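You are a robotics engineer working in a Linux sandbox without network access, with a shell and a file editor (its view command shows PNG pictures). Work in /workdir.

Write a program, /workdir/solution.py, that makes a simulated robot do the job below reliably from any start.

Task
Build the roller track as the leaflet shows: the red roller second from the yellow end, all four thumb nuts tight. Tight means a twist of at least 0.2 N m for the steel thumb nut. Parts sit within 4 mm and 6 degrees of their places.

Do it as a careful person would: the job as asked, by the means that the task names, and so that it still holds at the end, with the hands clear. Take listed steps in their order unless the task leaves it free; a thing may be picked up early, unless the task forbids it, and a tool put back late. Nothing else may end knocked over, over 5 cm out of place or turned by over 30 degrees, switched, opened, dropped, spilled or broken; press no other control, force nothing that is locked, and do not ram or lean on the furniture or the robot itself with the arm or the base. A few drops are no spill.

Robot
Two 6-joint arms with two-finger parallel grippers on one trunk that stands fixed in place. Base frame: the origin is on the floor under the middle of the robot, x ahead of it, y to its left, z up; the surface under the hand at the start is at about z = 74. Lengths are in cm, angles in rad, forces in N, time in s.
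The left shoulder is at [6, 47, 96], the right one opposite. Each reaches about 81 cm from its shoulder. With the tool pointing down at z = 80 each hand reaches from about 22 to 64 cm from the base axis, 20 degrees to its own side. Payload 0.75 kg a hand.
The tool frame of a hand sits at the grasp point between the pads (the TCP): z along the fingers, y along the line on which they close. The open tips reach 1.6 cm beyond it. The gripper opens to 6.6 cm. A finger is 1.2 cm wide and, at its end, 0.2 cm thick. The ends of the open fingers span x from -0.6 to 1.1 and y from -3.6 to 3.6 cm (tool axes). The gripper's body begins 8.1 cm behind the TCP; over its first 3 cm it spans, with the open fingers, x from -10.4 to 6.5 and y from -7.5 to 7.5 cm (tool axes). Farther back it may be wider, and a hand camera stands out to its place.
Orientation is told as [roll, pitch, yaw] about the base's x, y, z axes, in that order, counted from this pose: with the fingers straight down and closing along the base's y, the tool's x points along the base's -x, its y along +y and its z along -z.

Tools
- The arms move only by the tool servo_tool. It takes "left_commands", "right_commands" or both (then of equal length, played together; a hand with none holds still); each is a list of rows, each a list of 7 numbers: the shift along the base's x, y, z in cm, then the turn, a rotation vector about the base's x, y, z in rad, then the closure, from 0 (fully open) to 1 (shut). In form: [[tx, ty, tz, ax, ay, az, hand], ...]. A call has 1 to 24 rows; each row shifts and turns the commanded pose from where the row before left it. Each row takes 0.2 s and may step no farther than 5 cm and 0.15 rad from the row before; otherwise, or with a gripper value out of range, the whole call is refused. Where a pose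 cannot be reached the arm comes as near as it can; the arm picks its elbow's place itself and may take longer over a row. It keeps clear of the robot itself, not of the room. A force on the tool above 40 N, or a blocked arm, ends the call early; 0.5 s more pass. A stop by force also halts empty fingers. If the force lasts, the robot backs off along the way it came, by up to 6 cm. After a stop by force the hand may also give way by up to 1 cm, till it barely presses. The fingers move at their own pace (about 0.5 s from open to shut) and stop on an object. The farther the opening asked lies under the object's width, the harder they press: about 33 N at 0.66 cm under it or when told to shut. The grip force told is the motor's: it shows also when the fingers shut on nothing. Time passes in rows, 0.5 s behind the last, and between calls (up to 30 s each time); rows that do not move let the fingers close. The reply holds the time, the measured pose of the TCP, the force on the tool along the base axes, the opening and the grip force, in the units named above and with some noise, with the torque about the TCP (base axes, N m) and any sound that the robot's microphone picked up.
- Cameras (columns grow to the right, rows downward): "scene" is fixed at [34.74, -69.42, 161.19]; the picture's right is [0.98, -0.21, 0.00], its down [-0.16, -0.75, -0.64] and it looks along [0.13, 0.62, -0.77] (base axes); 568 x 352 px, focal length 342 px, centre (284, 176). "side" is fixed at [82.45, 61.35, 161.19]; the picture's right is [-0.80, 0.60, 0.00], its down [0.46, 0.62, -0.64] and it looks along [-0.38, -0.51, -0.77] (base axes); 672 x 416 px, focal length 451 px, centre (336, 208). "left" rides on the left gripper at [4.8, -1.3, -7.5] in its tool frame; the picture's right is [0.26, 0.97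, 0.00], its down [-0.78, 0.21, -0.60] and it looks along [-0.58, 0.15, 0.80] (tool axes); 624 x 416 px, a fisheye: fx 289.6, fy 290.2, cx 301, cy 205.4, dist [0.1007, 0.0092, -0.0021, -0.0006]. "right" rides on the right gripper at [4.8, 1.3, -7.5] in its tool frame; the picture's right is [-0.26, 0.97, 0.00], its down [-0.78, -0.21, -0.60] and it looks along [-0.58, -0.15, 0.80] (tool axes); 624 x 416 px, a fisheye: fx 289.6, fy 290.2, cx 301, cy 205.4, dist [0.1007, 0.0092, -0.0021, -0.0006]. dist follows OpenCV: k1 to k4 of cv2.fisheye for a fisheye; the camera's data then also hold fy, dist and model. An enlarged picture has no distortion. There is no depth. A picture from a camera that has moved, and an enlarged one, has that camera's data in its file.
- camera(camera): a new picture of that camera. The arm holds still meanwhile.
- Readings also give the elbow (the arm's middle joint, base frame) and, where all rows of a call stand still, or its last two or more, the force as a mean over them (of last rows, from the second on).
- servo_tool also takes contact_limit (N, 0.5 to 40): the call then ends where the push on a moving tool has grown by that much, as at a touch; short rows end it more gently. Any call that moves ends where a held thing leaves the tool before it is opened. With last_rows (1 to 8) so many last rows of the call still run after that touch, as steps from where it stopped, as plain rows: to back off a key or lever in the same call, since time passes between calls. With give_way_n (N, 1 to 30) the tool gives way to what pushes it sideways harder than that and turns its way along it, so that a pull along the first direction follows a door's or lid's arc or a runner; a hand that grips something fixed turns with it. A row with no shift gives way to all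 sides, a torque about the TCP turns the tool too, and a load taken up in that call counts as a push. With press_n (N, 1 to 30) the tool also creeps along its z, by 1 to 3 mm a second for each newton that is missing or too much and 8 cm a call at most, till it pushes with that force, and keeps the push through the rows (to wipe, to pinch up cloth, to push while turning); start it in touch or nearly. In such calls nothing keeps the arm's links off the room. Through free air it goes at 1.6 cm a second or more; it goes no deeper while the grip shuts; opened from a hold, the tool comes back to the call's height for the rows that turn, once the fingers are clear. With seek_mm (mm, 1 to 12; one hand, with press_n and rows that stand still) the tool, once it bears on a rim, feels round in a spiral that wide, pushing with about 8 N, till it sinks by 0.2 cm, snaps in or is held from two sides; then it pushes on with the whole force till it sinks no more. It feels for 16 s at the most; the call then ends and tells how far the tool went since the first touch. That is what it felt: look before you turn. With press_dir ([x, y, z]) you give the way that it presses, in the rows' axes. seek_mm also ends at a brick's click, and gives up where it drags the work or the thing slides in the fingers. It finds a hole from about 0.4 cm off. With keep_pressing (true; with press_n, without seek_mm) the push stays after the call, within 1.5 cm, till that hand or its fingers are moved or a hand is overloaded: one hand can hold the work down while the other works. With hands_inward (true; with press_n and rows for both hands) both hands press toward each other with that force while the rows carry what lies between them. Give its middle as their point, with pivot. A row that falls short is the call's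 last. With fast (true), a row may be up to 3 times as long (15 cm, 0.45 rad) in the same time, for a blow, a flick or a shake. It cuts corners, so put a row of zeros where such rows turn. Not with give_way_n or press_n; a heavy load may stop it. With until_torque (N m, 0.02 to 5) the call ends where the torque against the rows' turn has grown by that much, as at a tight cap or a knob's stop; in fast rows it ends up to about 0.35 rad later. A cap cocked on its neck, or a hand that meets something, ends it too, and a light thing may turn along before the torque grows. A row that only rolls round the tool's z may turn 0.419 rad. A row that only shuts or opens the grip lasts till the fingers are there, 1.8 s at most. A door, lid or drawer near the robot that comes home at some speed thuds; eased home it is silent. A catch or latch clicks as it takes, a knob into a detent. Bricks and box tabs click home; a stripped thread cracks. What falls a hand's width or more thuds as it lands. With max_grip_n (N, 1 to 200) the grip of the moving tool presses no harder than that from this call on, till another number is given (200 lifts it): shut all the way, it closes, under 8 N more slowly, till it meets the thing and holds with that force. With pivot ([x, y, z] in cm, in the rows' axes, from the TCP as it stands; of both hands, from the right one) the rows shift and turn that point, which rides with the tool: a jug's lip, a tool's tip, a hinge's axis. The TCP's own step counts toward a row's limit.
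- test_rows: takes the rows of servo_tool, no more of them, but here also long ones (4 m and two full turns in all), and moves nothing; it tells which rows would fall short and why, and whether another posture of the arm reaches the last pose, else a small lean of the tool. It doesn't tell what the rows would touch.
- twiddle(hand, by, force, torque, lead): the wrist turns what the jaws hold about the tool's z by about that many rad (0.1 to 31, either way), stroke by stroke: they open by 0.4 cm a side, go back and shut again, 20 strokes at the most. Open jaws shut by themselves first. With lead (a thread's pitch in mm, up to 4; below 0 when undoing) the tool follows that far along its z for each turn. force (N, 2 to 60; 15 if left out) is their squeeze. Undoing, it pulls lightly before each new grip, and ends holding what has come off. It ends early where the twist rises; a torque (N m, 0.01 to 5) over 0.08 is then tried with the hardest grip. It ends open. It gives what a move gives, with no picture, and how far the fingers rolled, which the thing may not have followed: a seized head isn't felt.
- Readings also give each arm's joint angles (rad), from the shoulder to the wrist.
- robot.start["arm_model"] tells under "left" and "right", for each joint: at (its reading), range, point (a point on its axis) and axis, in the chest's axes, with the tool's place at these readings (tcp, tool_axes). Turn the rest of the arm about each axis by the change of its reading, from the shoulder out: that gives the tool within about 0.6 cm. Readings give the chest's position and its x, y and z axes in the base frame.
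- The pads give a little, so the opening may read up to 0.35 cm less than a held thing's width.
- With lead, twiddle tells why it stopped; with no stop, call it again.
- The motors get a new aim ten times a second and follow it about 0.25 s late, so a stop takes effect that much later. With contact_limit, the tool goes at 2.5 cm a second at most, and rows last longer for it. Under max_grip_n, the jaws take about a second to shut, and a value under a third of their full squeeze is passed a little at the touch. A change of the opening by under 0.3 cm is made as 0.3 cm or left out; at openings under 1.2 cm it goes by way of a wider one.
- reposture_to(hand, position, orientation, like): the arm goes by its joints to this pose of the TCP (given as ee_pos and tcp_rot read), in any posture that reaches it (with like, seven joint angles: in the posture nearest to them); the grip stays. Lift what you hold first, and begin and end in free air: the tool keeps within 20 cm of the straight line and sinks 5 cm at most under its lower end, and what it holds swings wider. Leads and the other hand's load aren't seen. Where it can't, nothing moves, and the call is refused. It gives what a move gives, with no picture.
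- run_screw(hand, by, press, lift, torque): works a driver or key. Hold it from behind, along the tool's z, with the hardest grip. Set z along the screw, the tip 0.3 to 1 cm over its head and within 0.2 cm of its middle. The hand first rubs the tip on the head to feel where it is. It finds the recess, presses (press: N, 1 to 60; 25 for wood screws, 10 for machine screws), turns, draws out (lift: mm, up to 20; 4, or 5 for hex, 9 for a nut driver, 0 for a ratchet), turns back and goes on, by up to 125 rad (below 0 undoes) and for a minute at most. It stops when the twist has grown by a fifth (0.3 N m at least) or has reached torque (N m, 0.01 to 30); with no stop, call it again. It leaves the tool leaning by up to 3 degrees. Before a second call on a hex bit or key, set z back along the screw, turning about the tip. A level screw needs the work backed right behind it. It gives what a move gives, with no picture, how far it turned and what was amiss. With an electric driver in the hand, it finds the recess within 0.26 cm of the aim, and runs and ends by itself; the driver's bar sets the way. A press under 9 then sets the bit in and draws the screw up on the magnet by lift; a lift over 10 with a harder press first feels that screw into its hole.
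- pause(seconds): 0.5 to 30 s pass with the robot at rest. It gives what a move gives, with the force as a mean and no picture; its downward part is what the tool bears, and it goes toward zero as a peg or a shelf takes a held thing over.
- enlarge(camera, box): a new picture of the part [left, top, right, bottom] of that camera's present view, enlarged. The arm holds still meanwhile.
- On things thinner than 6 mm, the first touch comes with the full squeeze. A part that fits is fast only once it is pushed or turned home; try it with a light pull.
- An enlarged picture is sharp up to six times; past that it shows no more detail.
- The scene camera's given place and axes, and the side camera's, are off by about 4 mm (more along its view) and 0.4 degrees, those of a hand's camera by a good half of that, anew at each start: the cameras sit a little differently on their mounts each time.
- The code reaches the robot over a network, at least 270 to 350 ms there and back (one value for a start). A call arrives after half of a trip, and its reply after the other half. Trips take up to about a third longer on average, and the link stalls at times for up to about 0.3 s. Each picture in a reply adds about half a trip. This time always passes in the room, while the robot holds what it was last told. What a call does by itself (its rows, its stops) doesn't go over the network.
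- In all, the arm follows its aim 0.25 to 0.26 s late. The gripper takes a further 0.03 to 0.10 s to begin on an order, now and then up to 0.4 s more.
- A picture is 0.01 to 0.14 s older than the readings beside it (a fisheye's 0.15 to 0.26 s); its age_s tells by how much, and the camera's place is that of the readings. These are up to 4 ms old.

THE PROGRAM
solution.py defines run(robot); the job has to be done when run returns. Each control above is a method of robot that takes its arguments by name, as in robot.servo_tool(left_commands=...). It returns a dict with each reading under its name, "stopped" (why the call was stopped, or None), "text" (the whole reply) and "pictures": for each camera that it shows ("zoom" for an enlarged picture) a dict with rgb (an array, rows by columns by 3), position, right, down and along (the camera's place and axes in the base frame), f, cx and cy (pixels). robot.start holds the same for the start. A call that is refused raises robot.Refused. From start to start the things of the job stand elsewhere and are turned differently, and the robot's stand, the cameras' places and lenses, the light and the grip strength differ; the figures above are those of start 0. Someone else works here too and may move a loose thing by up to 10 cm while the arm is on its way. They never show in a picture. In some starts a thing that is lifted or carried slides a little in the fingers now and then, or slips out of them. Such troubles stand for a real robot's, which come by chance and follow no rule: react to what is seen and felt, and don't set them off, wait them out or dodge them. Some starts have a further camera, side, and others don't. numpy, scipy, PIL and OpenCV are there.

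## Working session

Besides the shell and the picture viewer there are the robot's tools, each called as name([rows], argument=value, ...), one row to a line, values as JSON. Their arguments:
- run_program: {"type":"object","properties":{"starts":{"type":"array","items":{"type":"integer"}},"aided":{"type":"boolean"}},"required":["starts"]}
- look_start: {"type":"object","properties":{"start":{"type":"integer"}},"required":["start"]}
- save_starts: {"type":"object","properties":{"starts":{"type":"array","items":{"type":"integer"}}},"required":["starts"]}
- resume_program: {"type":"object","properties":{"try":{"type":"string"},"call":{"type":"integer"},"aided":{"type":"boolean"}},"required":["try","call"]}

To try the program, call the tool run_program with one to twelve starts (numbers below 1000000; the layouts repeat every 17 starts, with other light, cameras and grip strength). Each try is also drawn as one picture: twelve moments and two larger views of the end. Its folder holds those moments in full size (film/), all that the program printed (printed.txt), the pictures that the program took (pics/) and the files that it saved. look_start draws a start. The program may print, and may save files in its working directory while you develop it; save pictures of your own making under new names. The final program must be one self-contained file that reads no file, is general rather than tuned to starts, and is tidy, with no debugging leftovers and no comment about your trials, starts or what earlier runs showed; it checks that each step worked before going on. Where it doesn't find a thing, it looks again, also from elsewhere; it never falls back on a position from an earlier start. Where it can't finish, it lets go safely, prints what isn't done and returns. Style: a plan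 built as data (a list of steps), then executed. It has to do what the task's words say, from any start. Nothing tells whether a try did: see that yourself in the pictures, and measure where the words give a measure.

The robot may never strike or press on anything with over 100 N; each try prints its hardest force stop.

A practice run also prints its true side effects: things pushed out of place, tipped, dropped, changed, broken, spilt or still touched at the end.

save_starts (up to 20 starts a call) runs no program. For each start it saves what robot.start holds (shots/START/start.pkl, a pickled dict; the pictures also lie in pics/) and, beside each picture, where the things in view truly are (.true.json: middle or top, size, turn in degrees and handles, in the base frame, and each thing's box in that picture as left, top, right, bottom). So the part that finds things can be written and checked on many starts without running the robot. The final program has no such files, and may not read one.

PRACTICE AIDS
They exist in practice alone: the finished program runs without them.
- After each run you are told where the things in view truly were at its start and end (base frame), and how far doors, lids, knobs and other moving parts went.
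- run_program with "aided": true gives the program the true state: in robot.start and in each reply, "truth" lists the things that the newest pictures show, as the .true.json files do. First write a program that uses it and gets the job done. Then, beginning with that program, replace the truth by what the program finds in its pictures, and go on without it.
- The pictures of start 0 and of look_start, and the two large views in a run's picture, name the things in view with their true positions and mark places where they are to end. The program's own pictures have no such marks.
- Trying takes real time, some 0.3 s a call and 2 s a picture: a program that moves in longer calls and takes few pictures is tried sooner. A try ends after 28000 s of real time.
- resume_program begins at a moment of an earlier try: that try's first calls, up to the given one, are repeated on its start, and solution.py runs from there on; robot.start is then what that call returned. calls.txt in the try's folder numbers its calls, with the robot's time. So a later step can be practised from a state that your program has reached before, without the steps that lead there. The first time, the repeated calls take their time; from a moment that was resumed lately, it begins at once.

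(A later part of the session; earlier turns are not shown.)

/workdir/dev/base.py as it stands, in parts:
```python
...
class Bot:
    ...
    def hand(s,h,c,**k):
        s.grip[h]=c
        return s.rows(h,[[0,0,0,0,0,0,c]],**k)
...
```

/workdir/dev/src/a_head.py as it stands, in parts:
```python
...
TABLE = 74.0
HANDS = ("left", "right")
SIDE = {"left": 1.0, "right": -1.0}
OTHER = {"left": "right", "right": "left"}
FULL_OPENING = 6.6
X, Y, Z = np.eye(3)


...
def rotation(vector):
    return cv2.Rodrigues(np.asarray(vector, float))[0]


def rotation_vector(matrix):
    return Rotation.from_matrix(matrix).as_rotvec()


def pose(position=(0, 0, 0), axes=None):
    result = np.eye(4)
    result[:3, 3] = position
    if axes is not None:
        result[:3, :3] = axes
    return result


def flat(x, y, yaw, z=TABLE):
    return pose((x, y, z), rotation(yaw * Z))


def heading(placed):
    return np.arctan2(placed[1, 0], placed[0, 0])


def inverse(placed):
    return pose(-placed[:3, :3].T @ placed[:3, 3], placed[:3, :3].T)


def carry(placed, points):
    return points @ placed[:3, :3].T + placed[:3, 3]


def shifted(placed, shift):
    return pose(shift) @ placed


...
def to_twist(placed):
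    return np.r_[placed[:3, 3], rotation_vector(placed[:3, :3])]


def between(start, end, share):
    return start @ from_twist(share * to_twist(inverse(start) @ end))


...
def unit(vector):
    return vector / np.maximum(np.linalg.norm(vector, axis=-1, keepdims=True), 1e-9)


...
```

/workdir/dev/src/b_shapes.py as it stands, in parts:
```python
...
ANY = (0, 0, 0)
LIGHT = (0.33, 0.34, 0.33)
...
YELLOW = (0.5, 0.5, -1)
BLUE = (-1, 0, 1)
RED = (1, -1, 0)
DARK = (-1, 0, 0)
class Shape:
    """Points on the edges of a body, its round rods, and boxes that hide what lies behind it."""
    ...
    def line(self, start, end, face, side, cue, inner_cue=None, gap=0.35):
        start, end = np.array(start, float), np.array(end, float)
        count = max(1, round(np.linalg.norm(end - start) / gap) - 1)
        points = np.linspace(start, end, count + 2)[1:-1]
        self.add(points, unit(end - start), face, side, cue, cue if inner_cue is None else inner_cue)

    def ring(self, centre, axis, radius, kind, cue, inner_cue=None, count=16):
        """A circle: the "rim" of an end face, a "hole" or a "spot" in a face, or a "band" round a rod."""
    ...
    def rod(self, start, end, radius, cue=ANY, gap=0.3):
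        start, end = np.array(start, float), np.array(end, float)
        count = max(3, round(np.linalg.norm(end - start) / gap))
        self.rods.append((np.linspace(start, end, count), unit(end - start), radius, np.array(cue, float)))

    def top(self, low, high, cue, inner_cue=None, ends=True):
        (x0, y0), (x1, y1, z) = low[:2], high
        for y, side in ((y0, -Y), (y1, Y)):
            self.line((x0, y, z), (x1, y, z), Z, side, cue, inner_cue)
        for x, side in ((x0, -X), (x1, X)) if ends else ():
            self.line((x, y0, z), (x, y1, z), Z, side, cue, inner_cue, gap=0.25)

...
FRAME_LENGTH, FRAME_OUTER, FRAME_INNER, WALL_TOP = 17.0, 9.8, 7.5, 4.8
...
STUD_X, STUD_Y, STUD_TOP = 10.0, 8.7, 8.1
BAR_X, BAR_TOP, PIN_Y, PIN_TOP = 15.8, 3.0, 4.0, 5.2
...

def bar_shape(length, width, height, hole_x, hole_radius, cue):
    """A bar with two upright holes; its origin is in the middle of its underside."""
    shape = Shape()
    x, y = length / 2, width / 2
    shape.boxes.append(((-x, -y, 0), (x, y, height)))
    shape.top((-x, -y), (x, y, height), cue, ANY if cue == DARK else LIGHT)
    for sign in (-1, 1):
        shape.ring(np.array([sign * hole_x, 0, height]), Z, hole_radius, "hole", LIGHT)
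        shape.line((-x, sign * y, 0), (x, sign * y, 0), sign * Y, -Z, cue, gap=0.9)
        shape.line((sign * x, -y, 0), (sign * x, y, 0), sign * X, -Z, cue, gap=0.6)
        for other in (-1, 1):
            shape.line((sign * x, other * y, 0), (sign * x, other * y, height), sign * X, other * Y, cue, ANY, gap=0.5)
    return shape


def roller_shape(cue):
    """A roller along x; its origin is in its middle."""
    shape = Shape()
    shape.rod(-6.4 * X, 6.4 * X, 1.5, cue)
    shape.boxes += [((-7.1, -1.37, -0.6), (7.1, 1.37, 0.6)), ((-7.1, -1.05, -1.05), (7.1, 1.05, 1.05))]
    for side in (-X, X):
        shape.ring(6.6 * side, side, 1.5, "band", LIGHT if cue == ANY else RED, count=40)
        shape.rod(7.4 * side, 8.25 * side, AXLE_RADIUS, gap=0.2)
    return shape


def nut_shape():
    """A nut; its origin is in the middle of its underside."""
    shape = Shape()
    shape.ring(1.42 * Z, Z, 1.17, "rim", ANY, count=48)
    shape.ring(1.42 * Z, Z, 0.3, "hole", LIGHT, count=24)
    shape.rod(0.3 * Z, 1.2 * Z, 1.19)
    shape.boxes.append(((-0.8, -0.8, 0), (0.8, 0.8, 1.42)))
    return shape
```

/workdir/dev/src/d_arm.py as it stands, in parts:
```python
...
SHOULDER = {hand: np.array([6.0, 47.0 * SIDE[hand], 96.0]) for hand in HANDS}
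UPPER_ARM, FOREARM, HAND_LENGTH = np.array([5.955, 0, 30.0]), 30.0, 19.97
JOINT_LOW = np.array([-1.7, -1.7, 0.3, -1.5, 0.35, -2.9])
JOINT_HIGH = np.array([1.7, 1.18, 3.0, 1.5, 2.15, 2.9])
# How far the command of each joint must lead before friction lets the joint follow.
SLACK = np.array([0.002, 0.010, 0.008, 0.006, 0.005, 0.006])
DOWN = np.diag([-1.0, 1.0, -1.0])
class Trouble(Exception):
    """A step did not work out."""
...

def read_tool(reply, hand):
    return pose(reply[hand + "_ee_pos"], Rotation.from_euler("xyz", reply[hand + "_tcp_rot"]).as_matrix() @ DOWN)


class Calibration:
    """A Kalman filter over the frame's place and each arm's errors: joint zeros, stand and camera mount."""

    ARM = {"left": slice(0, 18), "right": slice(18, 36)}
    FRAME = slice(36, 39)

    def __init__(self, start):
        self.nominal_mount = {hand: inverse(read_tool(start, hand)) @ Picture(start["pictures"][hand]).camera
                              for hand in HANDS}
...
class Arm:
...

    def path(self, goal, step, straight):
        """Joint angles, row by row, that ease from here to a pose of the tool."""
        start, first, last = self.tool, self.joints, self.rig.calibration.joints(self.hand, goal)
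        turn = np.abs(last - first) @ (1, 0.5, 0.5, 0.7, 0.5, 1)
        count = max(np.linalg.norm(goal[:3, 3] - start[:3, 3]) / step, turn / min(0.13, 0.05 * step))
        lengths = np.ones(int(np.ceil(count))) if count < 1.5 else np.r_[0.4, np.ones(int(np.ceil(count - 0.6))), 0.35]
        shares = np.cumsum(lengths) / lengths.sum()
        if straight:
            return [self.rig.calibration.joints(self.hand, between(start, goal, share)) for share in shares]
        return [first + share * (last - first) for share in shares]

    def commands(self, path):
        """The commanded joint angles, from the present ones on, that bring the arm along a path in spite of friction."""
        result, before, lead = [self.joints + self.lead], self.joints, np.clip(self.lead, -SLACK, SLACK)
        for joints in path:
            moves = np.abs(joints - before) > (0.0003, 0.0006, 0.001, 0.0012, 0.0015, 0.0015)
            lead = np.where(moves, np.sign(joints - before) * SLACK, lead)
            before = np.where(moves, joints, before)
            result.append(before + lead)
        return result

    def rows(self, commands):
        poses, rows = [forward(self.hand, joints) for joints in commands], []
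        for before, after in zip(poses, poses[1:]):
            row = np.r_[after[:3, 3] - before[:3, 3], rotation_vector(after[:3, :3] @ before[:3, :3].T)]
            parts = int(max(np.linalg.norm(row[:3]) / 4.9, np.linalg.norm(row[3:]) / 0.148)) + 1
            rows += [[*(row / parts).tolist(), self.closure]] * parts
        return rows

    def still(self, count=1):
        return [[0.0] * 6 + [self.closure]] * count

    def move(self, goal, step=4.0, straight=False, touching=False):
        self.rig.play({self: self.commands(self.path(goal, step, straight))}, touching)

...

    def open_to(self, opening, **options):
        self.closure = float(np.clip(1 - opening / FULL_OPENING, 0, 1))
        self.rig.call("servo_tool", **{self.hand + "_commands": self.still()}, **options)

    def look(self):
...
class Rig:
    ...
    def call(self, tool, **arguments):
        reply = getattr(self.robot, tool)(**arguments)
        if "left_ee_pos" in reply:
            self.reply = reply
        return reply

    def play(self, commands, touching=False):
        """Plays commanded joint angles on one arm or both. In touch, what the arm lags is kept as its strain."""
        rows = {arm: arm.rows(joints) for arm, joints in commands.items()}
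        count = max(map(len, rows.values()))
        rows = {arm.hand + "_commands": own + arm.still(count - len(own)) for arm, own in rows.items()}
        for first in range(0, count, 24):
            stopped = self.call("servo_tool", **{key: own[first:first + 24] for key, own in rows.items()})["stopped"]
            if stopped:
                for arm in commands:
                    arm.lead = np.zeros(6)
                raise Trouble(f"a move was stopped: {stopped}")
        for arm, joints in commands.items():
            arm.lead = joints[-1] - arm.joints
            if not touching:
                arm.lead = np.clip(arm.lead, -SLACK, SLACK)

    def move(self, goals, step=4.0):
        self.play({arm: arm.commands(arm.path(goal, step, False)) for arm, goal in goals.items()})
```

```bash
cd /workdir/dev; python - <<'E'
s=open('src/b_shapes.py').read()
i=s.index('def bar_shape'); j=s.index('def roller_shape'); k=s.index('def nut_shape')
s=s[:i]+'''def bar_shape(size, hole_x, hole_radius, cue):
    """A bar along x with two upright holes."""
    shape = Shape()
    x, y, z = np.divide(size, 2)
    shape.boxes.append(((-x, -y, -z), (x, y, z)))
    shape.top((-x, -y), (x, y, z), cue, ANY if cue == DARK else LIGHT)
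    for sign in (-1, 1):
        shape.ring(np.array([sign * hole_x, 0, z]), Z, hole_radius, "hole", LIGHT)
        shape.line((-x, sign * y, -z), (x, sign * y, -z), sign * Y, -Z, cue, gap=0.9)
        shape.line((sign * x, -y, -z), (sign * x, y, -z), sign * X, -Z, cue, gap=0.6)
        for other in (-1, 1):
            shape.line((sign * x, other * y, -z), (sign * x, other * y, z), sign * X, other * Y, cue, ANY, gap=0.5)
    return shape


'''+s[j:k].replace('A roller along x; its origin is in its middle.','A roller along x.')+'''def nut_shape():
    shape = Shape()
    shape.ring(0.71 * Z, Z, 1.17, "rim", ANY, count=48)
    shape.ring(0.71 * Z, Z, 0.3, "hole", LIGHT, count=24)
    shape.rod(-0.4 * Z, 0.5 * Z, 1.19)
    shape.boxes.append(((-0.8, -0.8, -0.71), (0.8, 0.8, 0.71)))
    return shape


@dataclass(eq=False)
class Kind:
    """A sort of part. Its origin is in its middle, and the fingers close along its y."""
    name: str
    size: tuple
    shape: Shape
    colour: str
    pinch: tuple        # where the pads meet it: so far off its middle that the camera sees an end or a hole
    bite: float         # how far the fingertips reach past that point
    entry: float        # how high above its seat it first meets the frame
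    round_about: int = None

    def grip(self, tilt):
        """The tool's pose in the part's axes."""
        return pose(self.pinch, rotation(tilt * Y) @ np.diag([1.0, -1.0, -1.0])) @ pose((self.bite - FINGERTIP) * Z)

    def spins(self):
        """The turns that leave the part as it is, each with the lean that it gives the hand."""
        if self.round_about == 2:
            return [(pose(axes=rotation(yaw * Z)), 0.0) for yaw in np.arange(12) * np.pi / 6]
        rolls = np.linspace(-0.4, 0.4, 9) if self.round_about == 0 else [0.0]
        return [(pose(axes=rotation(yaw * Z) @ rotation(roll * X)), abs(roll)) for yaw in (0, np.pi) for roll in rolls]

    def upright(self, placed):
        """The same place, told with the part's z as near to up as its roundness allows."""
        if self.round_about != 0:
            return placed
        across = unit(np.cross(Z, placed[:3, 0]))
        return pose(placed[:3, 3], np.stack([placed[:3, 0], across, np.cross(placed[:3, 0], across)], axis=1))


def bar_kind(name, size, hole_x, hole_radius, cue, colour, offset, bite, entry):
    shape = bar_shape(size, hole_x, hole_radius, cue)
    return Kind(name, size, shape, colour, (offset, 0, size[2] / 2 - bite), bite, entry)


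RAIL = bar_kind("rail", (34, 2.2, 2.2), STUD_X, 0.36, BLUE, "blue", 6.0, 0.7, STUD_TOP - WALL_TOP)
END_STOP = bar_kind("end stop", (12, 2.2, 4.6), PIN_Y, 0.45, YELLOW, "yellow", 0.2, 1.0, PIN_TOP - BAR_TOP)
ENTRY_BLOCK = bar_kind("entry block", (12, 2.2, 2.6), PIN_Y, 0.46, DARK, "dark", 0.2, 0.55, PIN_TOP - BAR_TOP)
RED_ROLLER = Kind("red roller", (16.8, 3, 3), roller_shape(RED), "red", (2.8, 0, 0), 0.8, 1.0, 0)
PLAIN_ROLLER = Kind("plain roller", (16.8, 3, 3), roller_shape(ANY), "grey", (2.8, 0, 0), 0.8, 1.0, 0)
NUT = Kind("thumb nut", (2.4, 2.4, 1.42), nut_shape(), "steel", (0, 0, 0.15), 0.5, 1.1, 2)
PARTS_LIST = {RAIL: 2, END_STOP: 1, RED_ROLLER: 1, PLAIN_ROLLER: 5, ENTRY_BLOCK: 1, NUT: 4}
'''
open('src/b_shapes.py','w').write(s)

s=open('src/a_head.py').read()
s=s.replace("FULL_OPENING = 6.6\n","FULL_OPENING = 6.6\nFINGERTIP = 1.75\n")
s=s.replace('''def between(''','''def wrapped(angle):
    return (angle + np.pi) % (2 * np.pi) - np.pi


def between(''')
open('src/a_head.py','w').write(s)

s=open('src/d_arm.py').read()
s=s.replace("SLACK = np.array([0.002, 0.010, 0.008, 0.006, 0.005, 0.006])","SLACK = np.array([0.002, 0.014, 0.006, 0.003, 0.004, 0.003])")
s=s.replace("JOINT_LOW = np.array([-1.7, -1.7, 0.3, -1.5, 0.35, -2.9])","JOINT_LOW = np.array([-1.7, -1.7, 0.48, -1.5, 0.35, -2.9])")
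s=s.replace('''def read_tool(''','''def within_reach(hand, tool):
    """The pose, drawn in toward the shoulder if the arm would be stretched."""
    wrist = tool[:3, 3] - HAND_LENGTH * tool[:3, 2] - SHOULDER[hand]
    excess = np.linalg.norm(wrist[:2]) - np.sqrt(59.7 ** 2 - wrist[2] ** 2)
    return shifted(tool, -max(excess, 0) * unit(wrist * (1, 1, 0)))


def upright_tool(position, yaw=0.0, pitch=0.0):
    return pose(position, rotation(yaw * Z) @ rotation(pitch * Y) @ DOWN)


def read_tool(''')
i=s.index('    def path('); j=s.index('    def commands(')
s=s[:i]+'''    def line(self, start, goal, step):
        """Joint angles, row by row, along a straight line."""
        length, turn = np.linalg.norm(np.reshape(to_twist(inverse(start) @ goal), (2, 3)), axis=1)
        return [self.rig.calibration.joints(self.hand, between(start, goal, share))
                for share in eased(max(length / step, turn / 0.1))]

    def swing(self, start, goal, step):
        """Joint angles, row by row, along an arc round the shoulder; what the hand holds stays level."""
        ends = [self.rig.calibration.joints(self.hand, tool) for tool in (start, goal)]
        turn = goal[:3, :3] @ start[:3, :3].T
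        yaw = np.arctan2(turn[1, 0] - turn[0, 1], turn[0, 0] + turn[1, 1])
        by_joints = -SIDE[self.hand] * (ends[1] - ends[0]) @ (1, 0, 0, 0, 0, -1)
        yaw = by_joints + wrapped(yaw - by_joints)
        tilt = rotation_vector(rotation(-yaw * Z) @ turn)
        first, last = (np.array([np.hypot(x, y), np.arctan2(y, x), z])
                       for x, y, z in (start[:3, 3] - SHOULDER[self.hand], goal[:3, 3] - SHOULDER[self.hand]))
        length = np.linalg.norm((last - first) * (1, max(first[0], last[0]), 1))
        path = []
        for share in eased(max(length / step, np.linalg.norm(tilt + yaw * Z) / 0.135)):
            radius, bearing, height = first + share * (last - first)
            tool = pose(SHOULDER[self.hand] + (radius * np.cos(bearing), radius * np.sin(bearing), height),
                        rotation(share * yaw * Z) @ rotation(share * tilt) @ start[:3, :3])
            path.append(self.rig.calibration.joints(self.hand, within_reach(self.hand, tool)))
        return path

    def route(self, goal, height, step=4.0):
        """Joint angles that lead up to a safe height, across, and down to a pose."""
        start = self.tool
        up, over = (within_reach(self.hand, shifted(tool, max(height - tool[2, 3], 0) * Z)) for tool in (start, goal))
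        return self.line(start, up, 2.5) + self.swing(up, over, step) + self.line(over, goal, 2.5)

'''+s[j:]
s=s.replace('''class Calibration:''','''def eased(count):
    """The shares of a way after each row, for a move of about so many rows that begins and ends gently."""
    lengths = np.ones(int(np.ceil(count))) if count < 1.3 else np.r_[0.4, np.ones(int(np.ceil(count - 0.7))), 0.35]
    return np.cumsum(lengths) / max(lengths.sum(), 1)


class Calibration:''')
i=s.index('    def move(self, goal, step=4.0'); j=s.index('    def open_to(')
s=s[:i]+'''    def follow(self, path, touching=False):
        self.rig.play({self: self.commands(path)}, touching)

    def move(self, goal, step=2.0, touching=False):
        self.follow(self.line(self.tool, goal, step), touching)

    def settle(self, goal, tolerance, lever=4.0, tries=4):
        """Moves on until the fingertips, and what lies a lever's length from them, are level with a pose."""
        for _ in range(tries):
            tool = self.tool
            turn = rotation_vector(tool[:3, :3] @ goal[:3, :3].T)
            if np.linalg.norm(np.r_[(tool - goal)[:3, 3] * (1, 1, 0.5), lever * turn * (0.3, 0.3, 1)]) < tolerance:
                break
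            self.move(goal)

'''+s[j:]
s=s[:s.index('    def move(self, goals')].rstrip()+'\n'
s=s.replace('''    def open_to(self, opening, **options):
        self.closure = float(np.clip(1 - opening / FULL_OPENING, 0, 1))
        self.rig.call("servo_tool", **{self.hand + "_commands": self.still()}, **options)
''','''    def order_opening(self, opening):
        """The fingers go to this opening with the next move."""
        self.closure = float(np.clip(1 - opening / FULL_OPENING, 0, 1))

    def open_to(self, opening):
        self.order_opening(opening)
        self.rig.play({self: [self.joints + self.lead]}, touching=True)
''').replace("count = max(map(len, rows.values()))","count = max(1, *map(len, rows.values()))")
open('src/d_arm.py','w').write(s)
E
cat > src/e_bench.py <<'E'


# ---------------------------------------------------------------- the table and what lies on it

CELL, CORNER, GRID = 0.25, np.array([14.0, -72.0]), (260, 576)
CELL_PLACES = np.stack(np.meshgrid(*[np.arange(count) * CELL for count in GRID], indexing="ij"), axis=-1) + CORNER


@dataclass(eq=False)
class Part:
    kind: Kind
    placed: np.ndarray
    seat: np.ndarray = None     # its place in the frame's axes
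    mounted: bool = False
    tight: bool = False
    held: np.ndarray = None     # its pose in the tool's axes, while it is in a hand


def cell_values(grid, points):
    cells = np.clip(np.round((points[..., :2] - CORNER) / CELL).astype(int), 0, np.subtract(GRID, 1))
    return grid[cells[..., 0], cells[..., 1]]


def footprint(placed, length, width):
    corners = np.array([(1, 1, 0), (1, -1, 0), (-1, -1, 0), (-1, 1, 0)]) * (length / 2, width / 2, 0)
    return carry(placed, corners)[:, :2]


def paint(grid, corners, value):
    cells = np.round((corners - CORNER)[:, ::-1] / CELL * 16).astype(np.int32)
    cv2.fillConvexPoly(grid, cv2.convexHull(cells), value, shift=4)


def distances(taken):
    return cv2.distanceTransform((taken == 0).astype(np.uint8), cv2.DIST_L2, 5) * CELL


def hand_points(opening):
    """Points on the underside of the fingers and of the gripper's body, in the tool's axes."""
    rise, along, out = (axis.ravel() for axis in np.meshgrid(np.linspace(0, 6.5, 14), np.linspace(-1, 1, 5), (0, 1)))
    finger = np.stack([0.28 + along * (0.6 + 0.28 * rise), opening / 2 + out * (0.2 + 0.37 * rise), FINGERTIP - rise], 1)
    body = np.stack(np.meshgrid(np.arange(-10.5, 7, 0.7), np.arange(-7.7, 8, 0.7), -7.3), axis=-1).reshape(-1, 3)
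    return np.concatenate([finger, finger * (1, -1, 1), body])


@dataclass
class Hold:
    """A way to carry a part: the tool's poses where it takes the part and where it leaves it."""
    cost: float
    hand: str
    take: np.ndarray
    leave: np.ndarray


class Bench:
    """What is known of the table: the bare places, the frame and the parts."""

    def __init__(self, calibration):
        self.calibration = calibration
        self.bare = np.zeros(GRID, np.uint8)
        self.parts = []
        self.lane = np.zeros(GRID, np.uint8)
        self.work_place = None

    def place_of(self, part):
        return self.calibration.frame() @ part.seat if part.mounted else part.placed

    def heights(self, without=None):
        """How high things stand on each cell."""
        frame, grid = self.calibration.frame(), np.where(self.bare, TABLE, TABLE + 0.7).astype(np.float32)
        blocks = [(TABLE + WALL_TOP, footprint(frame @ pose(side * STUD_Y * Y), 34, 2.3)) for side in (-1, 1)]
        blocks += [(TABLE + PIN_TOP, footprint(frame @ pose((x, y, 0)), 1, 1))
                   for x in (-BAR_X, BAR_X) for y in (-PIN_Y, PIN_Y)]
        blocks += [(TABLE + BAR_TOP, footprint(frame @ pose(x * X), 2.4, 15)) for x in (-BAR_X, BAR_X)]
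        blocks += [(TABLE + STUD_TOP, footprint(frame @ pose((x, y, 0)), 0.9, 0.9))
                   for x in (-STUD_X, STUD_X) for y in (-STUD_Y, STUD_Y)]
        for part in self.parts:
            if part is not without and part.held is None:
                placed, (length, width, height) = self.place_of(part), part.kind.size
                tiers = ((0.1, 0.95, 0.85), (0.35, 0.65, 0.85), (0.5, 0.3, 0.85), (0.12, 0.25, 1)) \
                    if part.kind.round_about == 0 else ((0.5, 1, 1),)
                blocks += [(placed[2, 3] + up * height, footprint(placed, long * length, wide * width))
                           for up, wide, long in tiers]
        for height, corners in sorted(blocks, key=lambda block: block[0]):
            paint(grid, corners, height)
        leaflet = TABLE + 1.7 * (CELL_PLACES[..., 0] - 66) * (np.abs(CELL_PLACES[..., 1]) < 33)
        return np.maximum(grid, leaflet)

    def tool_cost(self, hand, tool, heights, points):
        """How awkward a pose is for an arm; infinite if it, or the way down to it, is out of reach."""
        joints = np.array([self.calibration.joints(hand, shifted(tool, rise * Z)) for rise in (0, 4)])
        if np.any(joints < JOINT_LOW) or np.any(joints > JOINT_HIGH):
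            return np.inf
        points = carry(tool, points)
        overlap = max(0.0, np.max(cell_values(heights, points) - points[:, 2]))
        return 2 * max(0.0, 0.75 - joints[:, 2].min()) + 0.05 * joints[0, 5] ** 2 + 3 * overlap

    def best_tool(self, hand, kind, placed, grip, heights, points):
        """The least awkward pose of the tool, with its cost, that has this grip on a part that lies so."""
        tools = [(placed @ spin @ grip, lean) for spin, lean in kind.spins()]
        return min(((self.tool_cost(hand, tool, heights, points) + 4 * lean ** 2, tool) for tool, lean in tools),
                   key=lambda option: option[0])

    def hold(self, hand, part, start, target, mounting=False):
        """The best way for a hand to carry a part from one place to another; None if there is none."""
        kind, best, heights = part.kind, None, self.heights(part)
        points = hand_points(kind.size[1] + 1.2), hand_points(kind.size[1] + 0.4)
        steps = 0 if mounting and kind is NUT else 3 if mounting else 5
        for tilt in sorted(np.arange(-steps, steps + 1) * 0.12, key=abs):
            cost, tools = 6 * tilt ** 2, []
            for placed, finger_points in zip((start, target), points):
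                if cost < (best.cost if best else 8):
                    extra, tool = self.best_tool(hand, kind, kind.upright(placed), kind.grip(tilt), heights, finger_points)
                    cost, tools = cost + extra, tools + [tool]
            if cost < (best.cost if best else 8):
                best = Hold(cost, hand, *tools)
        return best

    def best_hold(self, part, start, target, mounting=False):
        holds = [self.hold(hand, part, start, target, mounting) for hand in HANDS]
        return min(filter(None, holds), key=lambda hold: hold.cost, default=None)

    def in_lane(self, part, placed):
        points = carry(placed, np.linspace(-0.5, 0.5, 20)[:, None] * (part.kind.size[0] - part.kind.size[1]) * X)
        return cell_values(distances(self.lane), points).min() < part.kind.size[1] / 2 + 1.0

    def spots(self, part, hands, reach, off_lane):
        """Free places for a part, the best first, that lie within the reach of these hands."""
        length, width, height = part.kind.size
        room = distances(self.heights(part) > TABLE + 0.1)
        lane_room = distances(self.lane) if off_lane else np.full(GRID, 99.0)
        x, y, yaw = (axis.ravel() for axis in np.meshgrid(np.arange(24, 60, 1.5), np.arange(-60, 61, 1.5),
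                                                          np.arange(12 if length > width else 1) * np.pi / 12))
        middles = np.stack([x, y], axis=1)
        along = np.linspace(-0.5, 0.5, int(length))[:, None] * (length - width)
        points = middles[:, None] + along * np.stack([np.cos(yaw), np.sin(yaw)], axis=1)[:, None]
        gaps = cell_values(room, points) - width / 2
        pinched = np.abs(along[:, 0]) < part.kind.pinch[0] + 2.5
        spans = np.array([np.linalg.norm(middles - SHOULDER[hand][:2], axis=1) for hand in hands])
        usable = (gaps.min(axis=1) > 1.0) & (gaps[:, pinched].min(axis=1) > 1.6) & (spans.max(axis=0) < reach) \
            & (spans.min(axis=0) > 24) & (cell_values(lane_room, points).min(axis=1) > width / 2 + 1.6)
        cost = 0.02 * np.linalg.norm(middles - part.placed[:2, 3], axis=1) + 0.3 * np.maximum(spans.max(axis=0) - 54, 0) \
            - 0.5 * np.minimum(gaps.min(axis=1), 2.5) - 0.5 * np.minimum(gaps[:, pinched].min(axis=1), 3.5)
        order = [index for index in np.argsort(np.where(usable, cost, np.inf))[:40] if usable[index]]
        return [flat(x[index], y[index], yaw[index], TABLE + height / 2) for index in order[:6] + order[6::6]]

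    def plan_drag(self):
        """Finds where upright hands reach all four studs, and a way there that passes the roller rests."""
        start = self.calibration.frame()
        fixed = (self.bare == 0).astype(np.uint8)
        for part in self.parts:
            if part.kind.round_about == 0:
                paint(fixed, footprint(part.placed, *part.kind.size[:2]), 1)
        room = distances(fixed)
        corners = np.c_[footprint(np.eye(4), 2 * FRAME_LENGTH, 2 * FRAME_OUTER), np.zeros(4)]
        rim = np.linspace(corners, np.roll(corners, 1, axis=0), 40).reshape(-1, 3)
        needed = min(0.9, cell_values(room, carry(start, rim)).min() - 0.2)
        square = np.pi / 2 * np.sign(heading(start))
        options = []
        for x, y, yaw in itertools.product(np.arange(33, 43, 0.5), np.arange(-8, 9), np.linspace(-0.18, 0.18, 7)):
            place = flat(x, y, square + yaw)
            studs = carry(place, corners * (STUD_X / FRAME_LENGTH, STUD_Y / FRAME_OUTER, 0))[:, None, :2]
            span = np.linalg.norm(studs - [SHOULDER[hand][:2] for hand in HANDS], axis=2).min(axis=1).max()
            gap = cell_values(room, carry(place, rim)).min()
            if gap > needed:
                options.append((max(span - 55.5, 0) ** 2 + 0.05 * (y - 0.5) ** 2 + 40 * yaw ** 2 - min(gap, 2.5), place))
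        for _, place in sorted(options, key=lambda option: option[0]):
            for share in (0, 0.4, 0.7, 1):
                via = shifted(start, share * (place[0, 3] - start[0, 3]) * X)
                way = [between(*ends, part) for ends in ((start, via), (via, place)) for part in np.linspace(0, 1, 12)]
                if min(cell_values(room, carry(placed, rim)).min() for placed in way) > min(needed, 0.6):
                    self.lane[:] = 0
                    for placed in way:
                        paint(self.lane, carry(placed, corners)[:, :2], 1)
                    self.work_place = place
                    return [via, place] if share else [place]
        raise Trouble("there is no room to draw the frame nearer")
E
```

```text
(no output)
```

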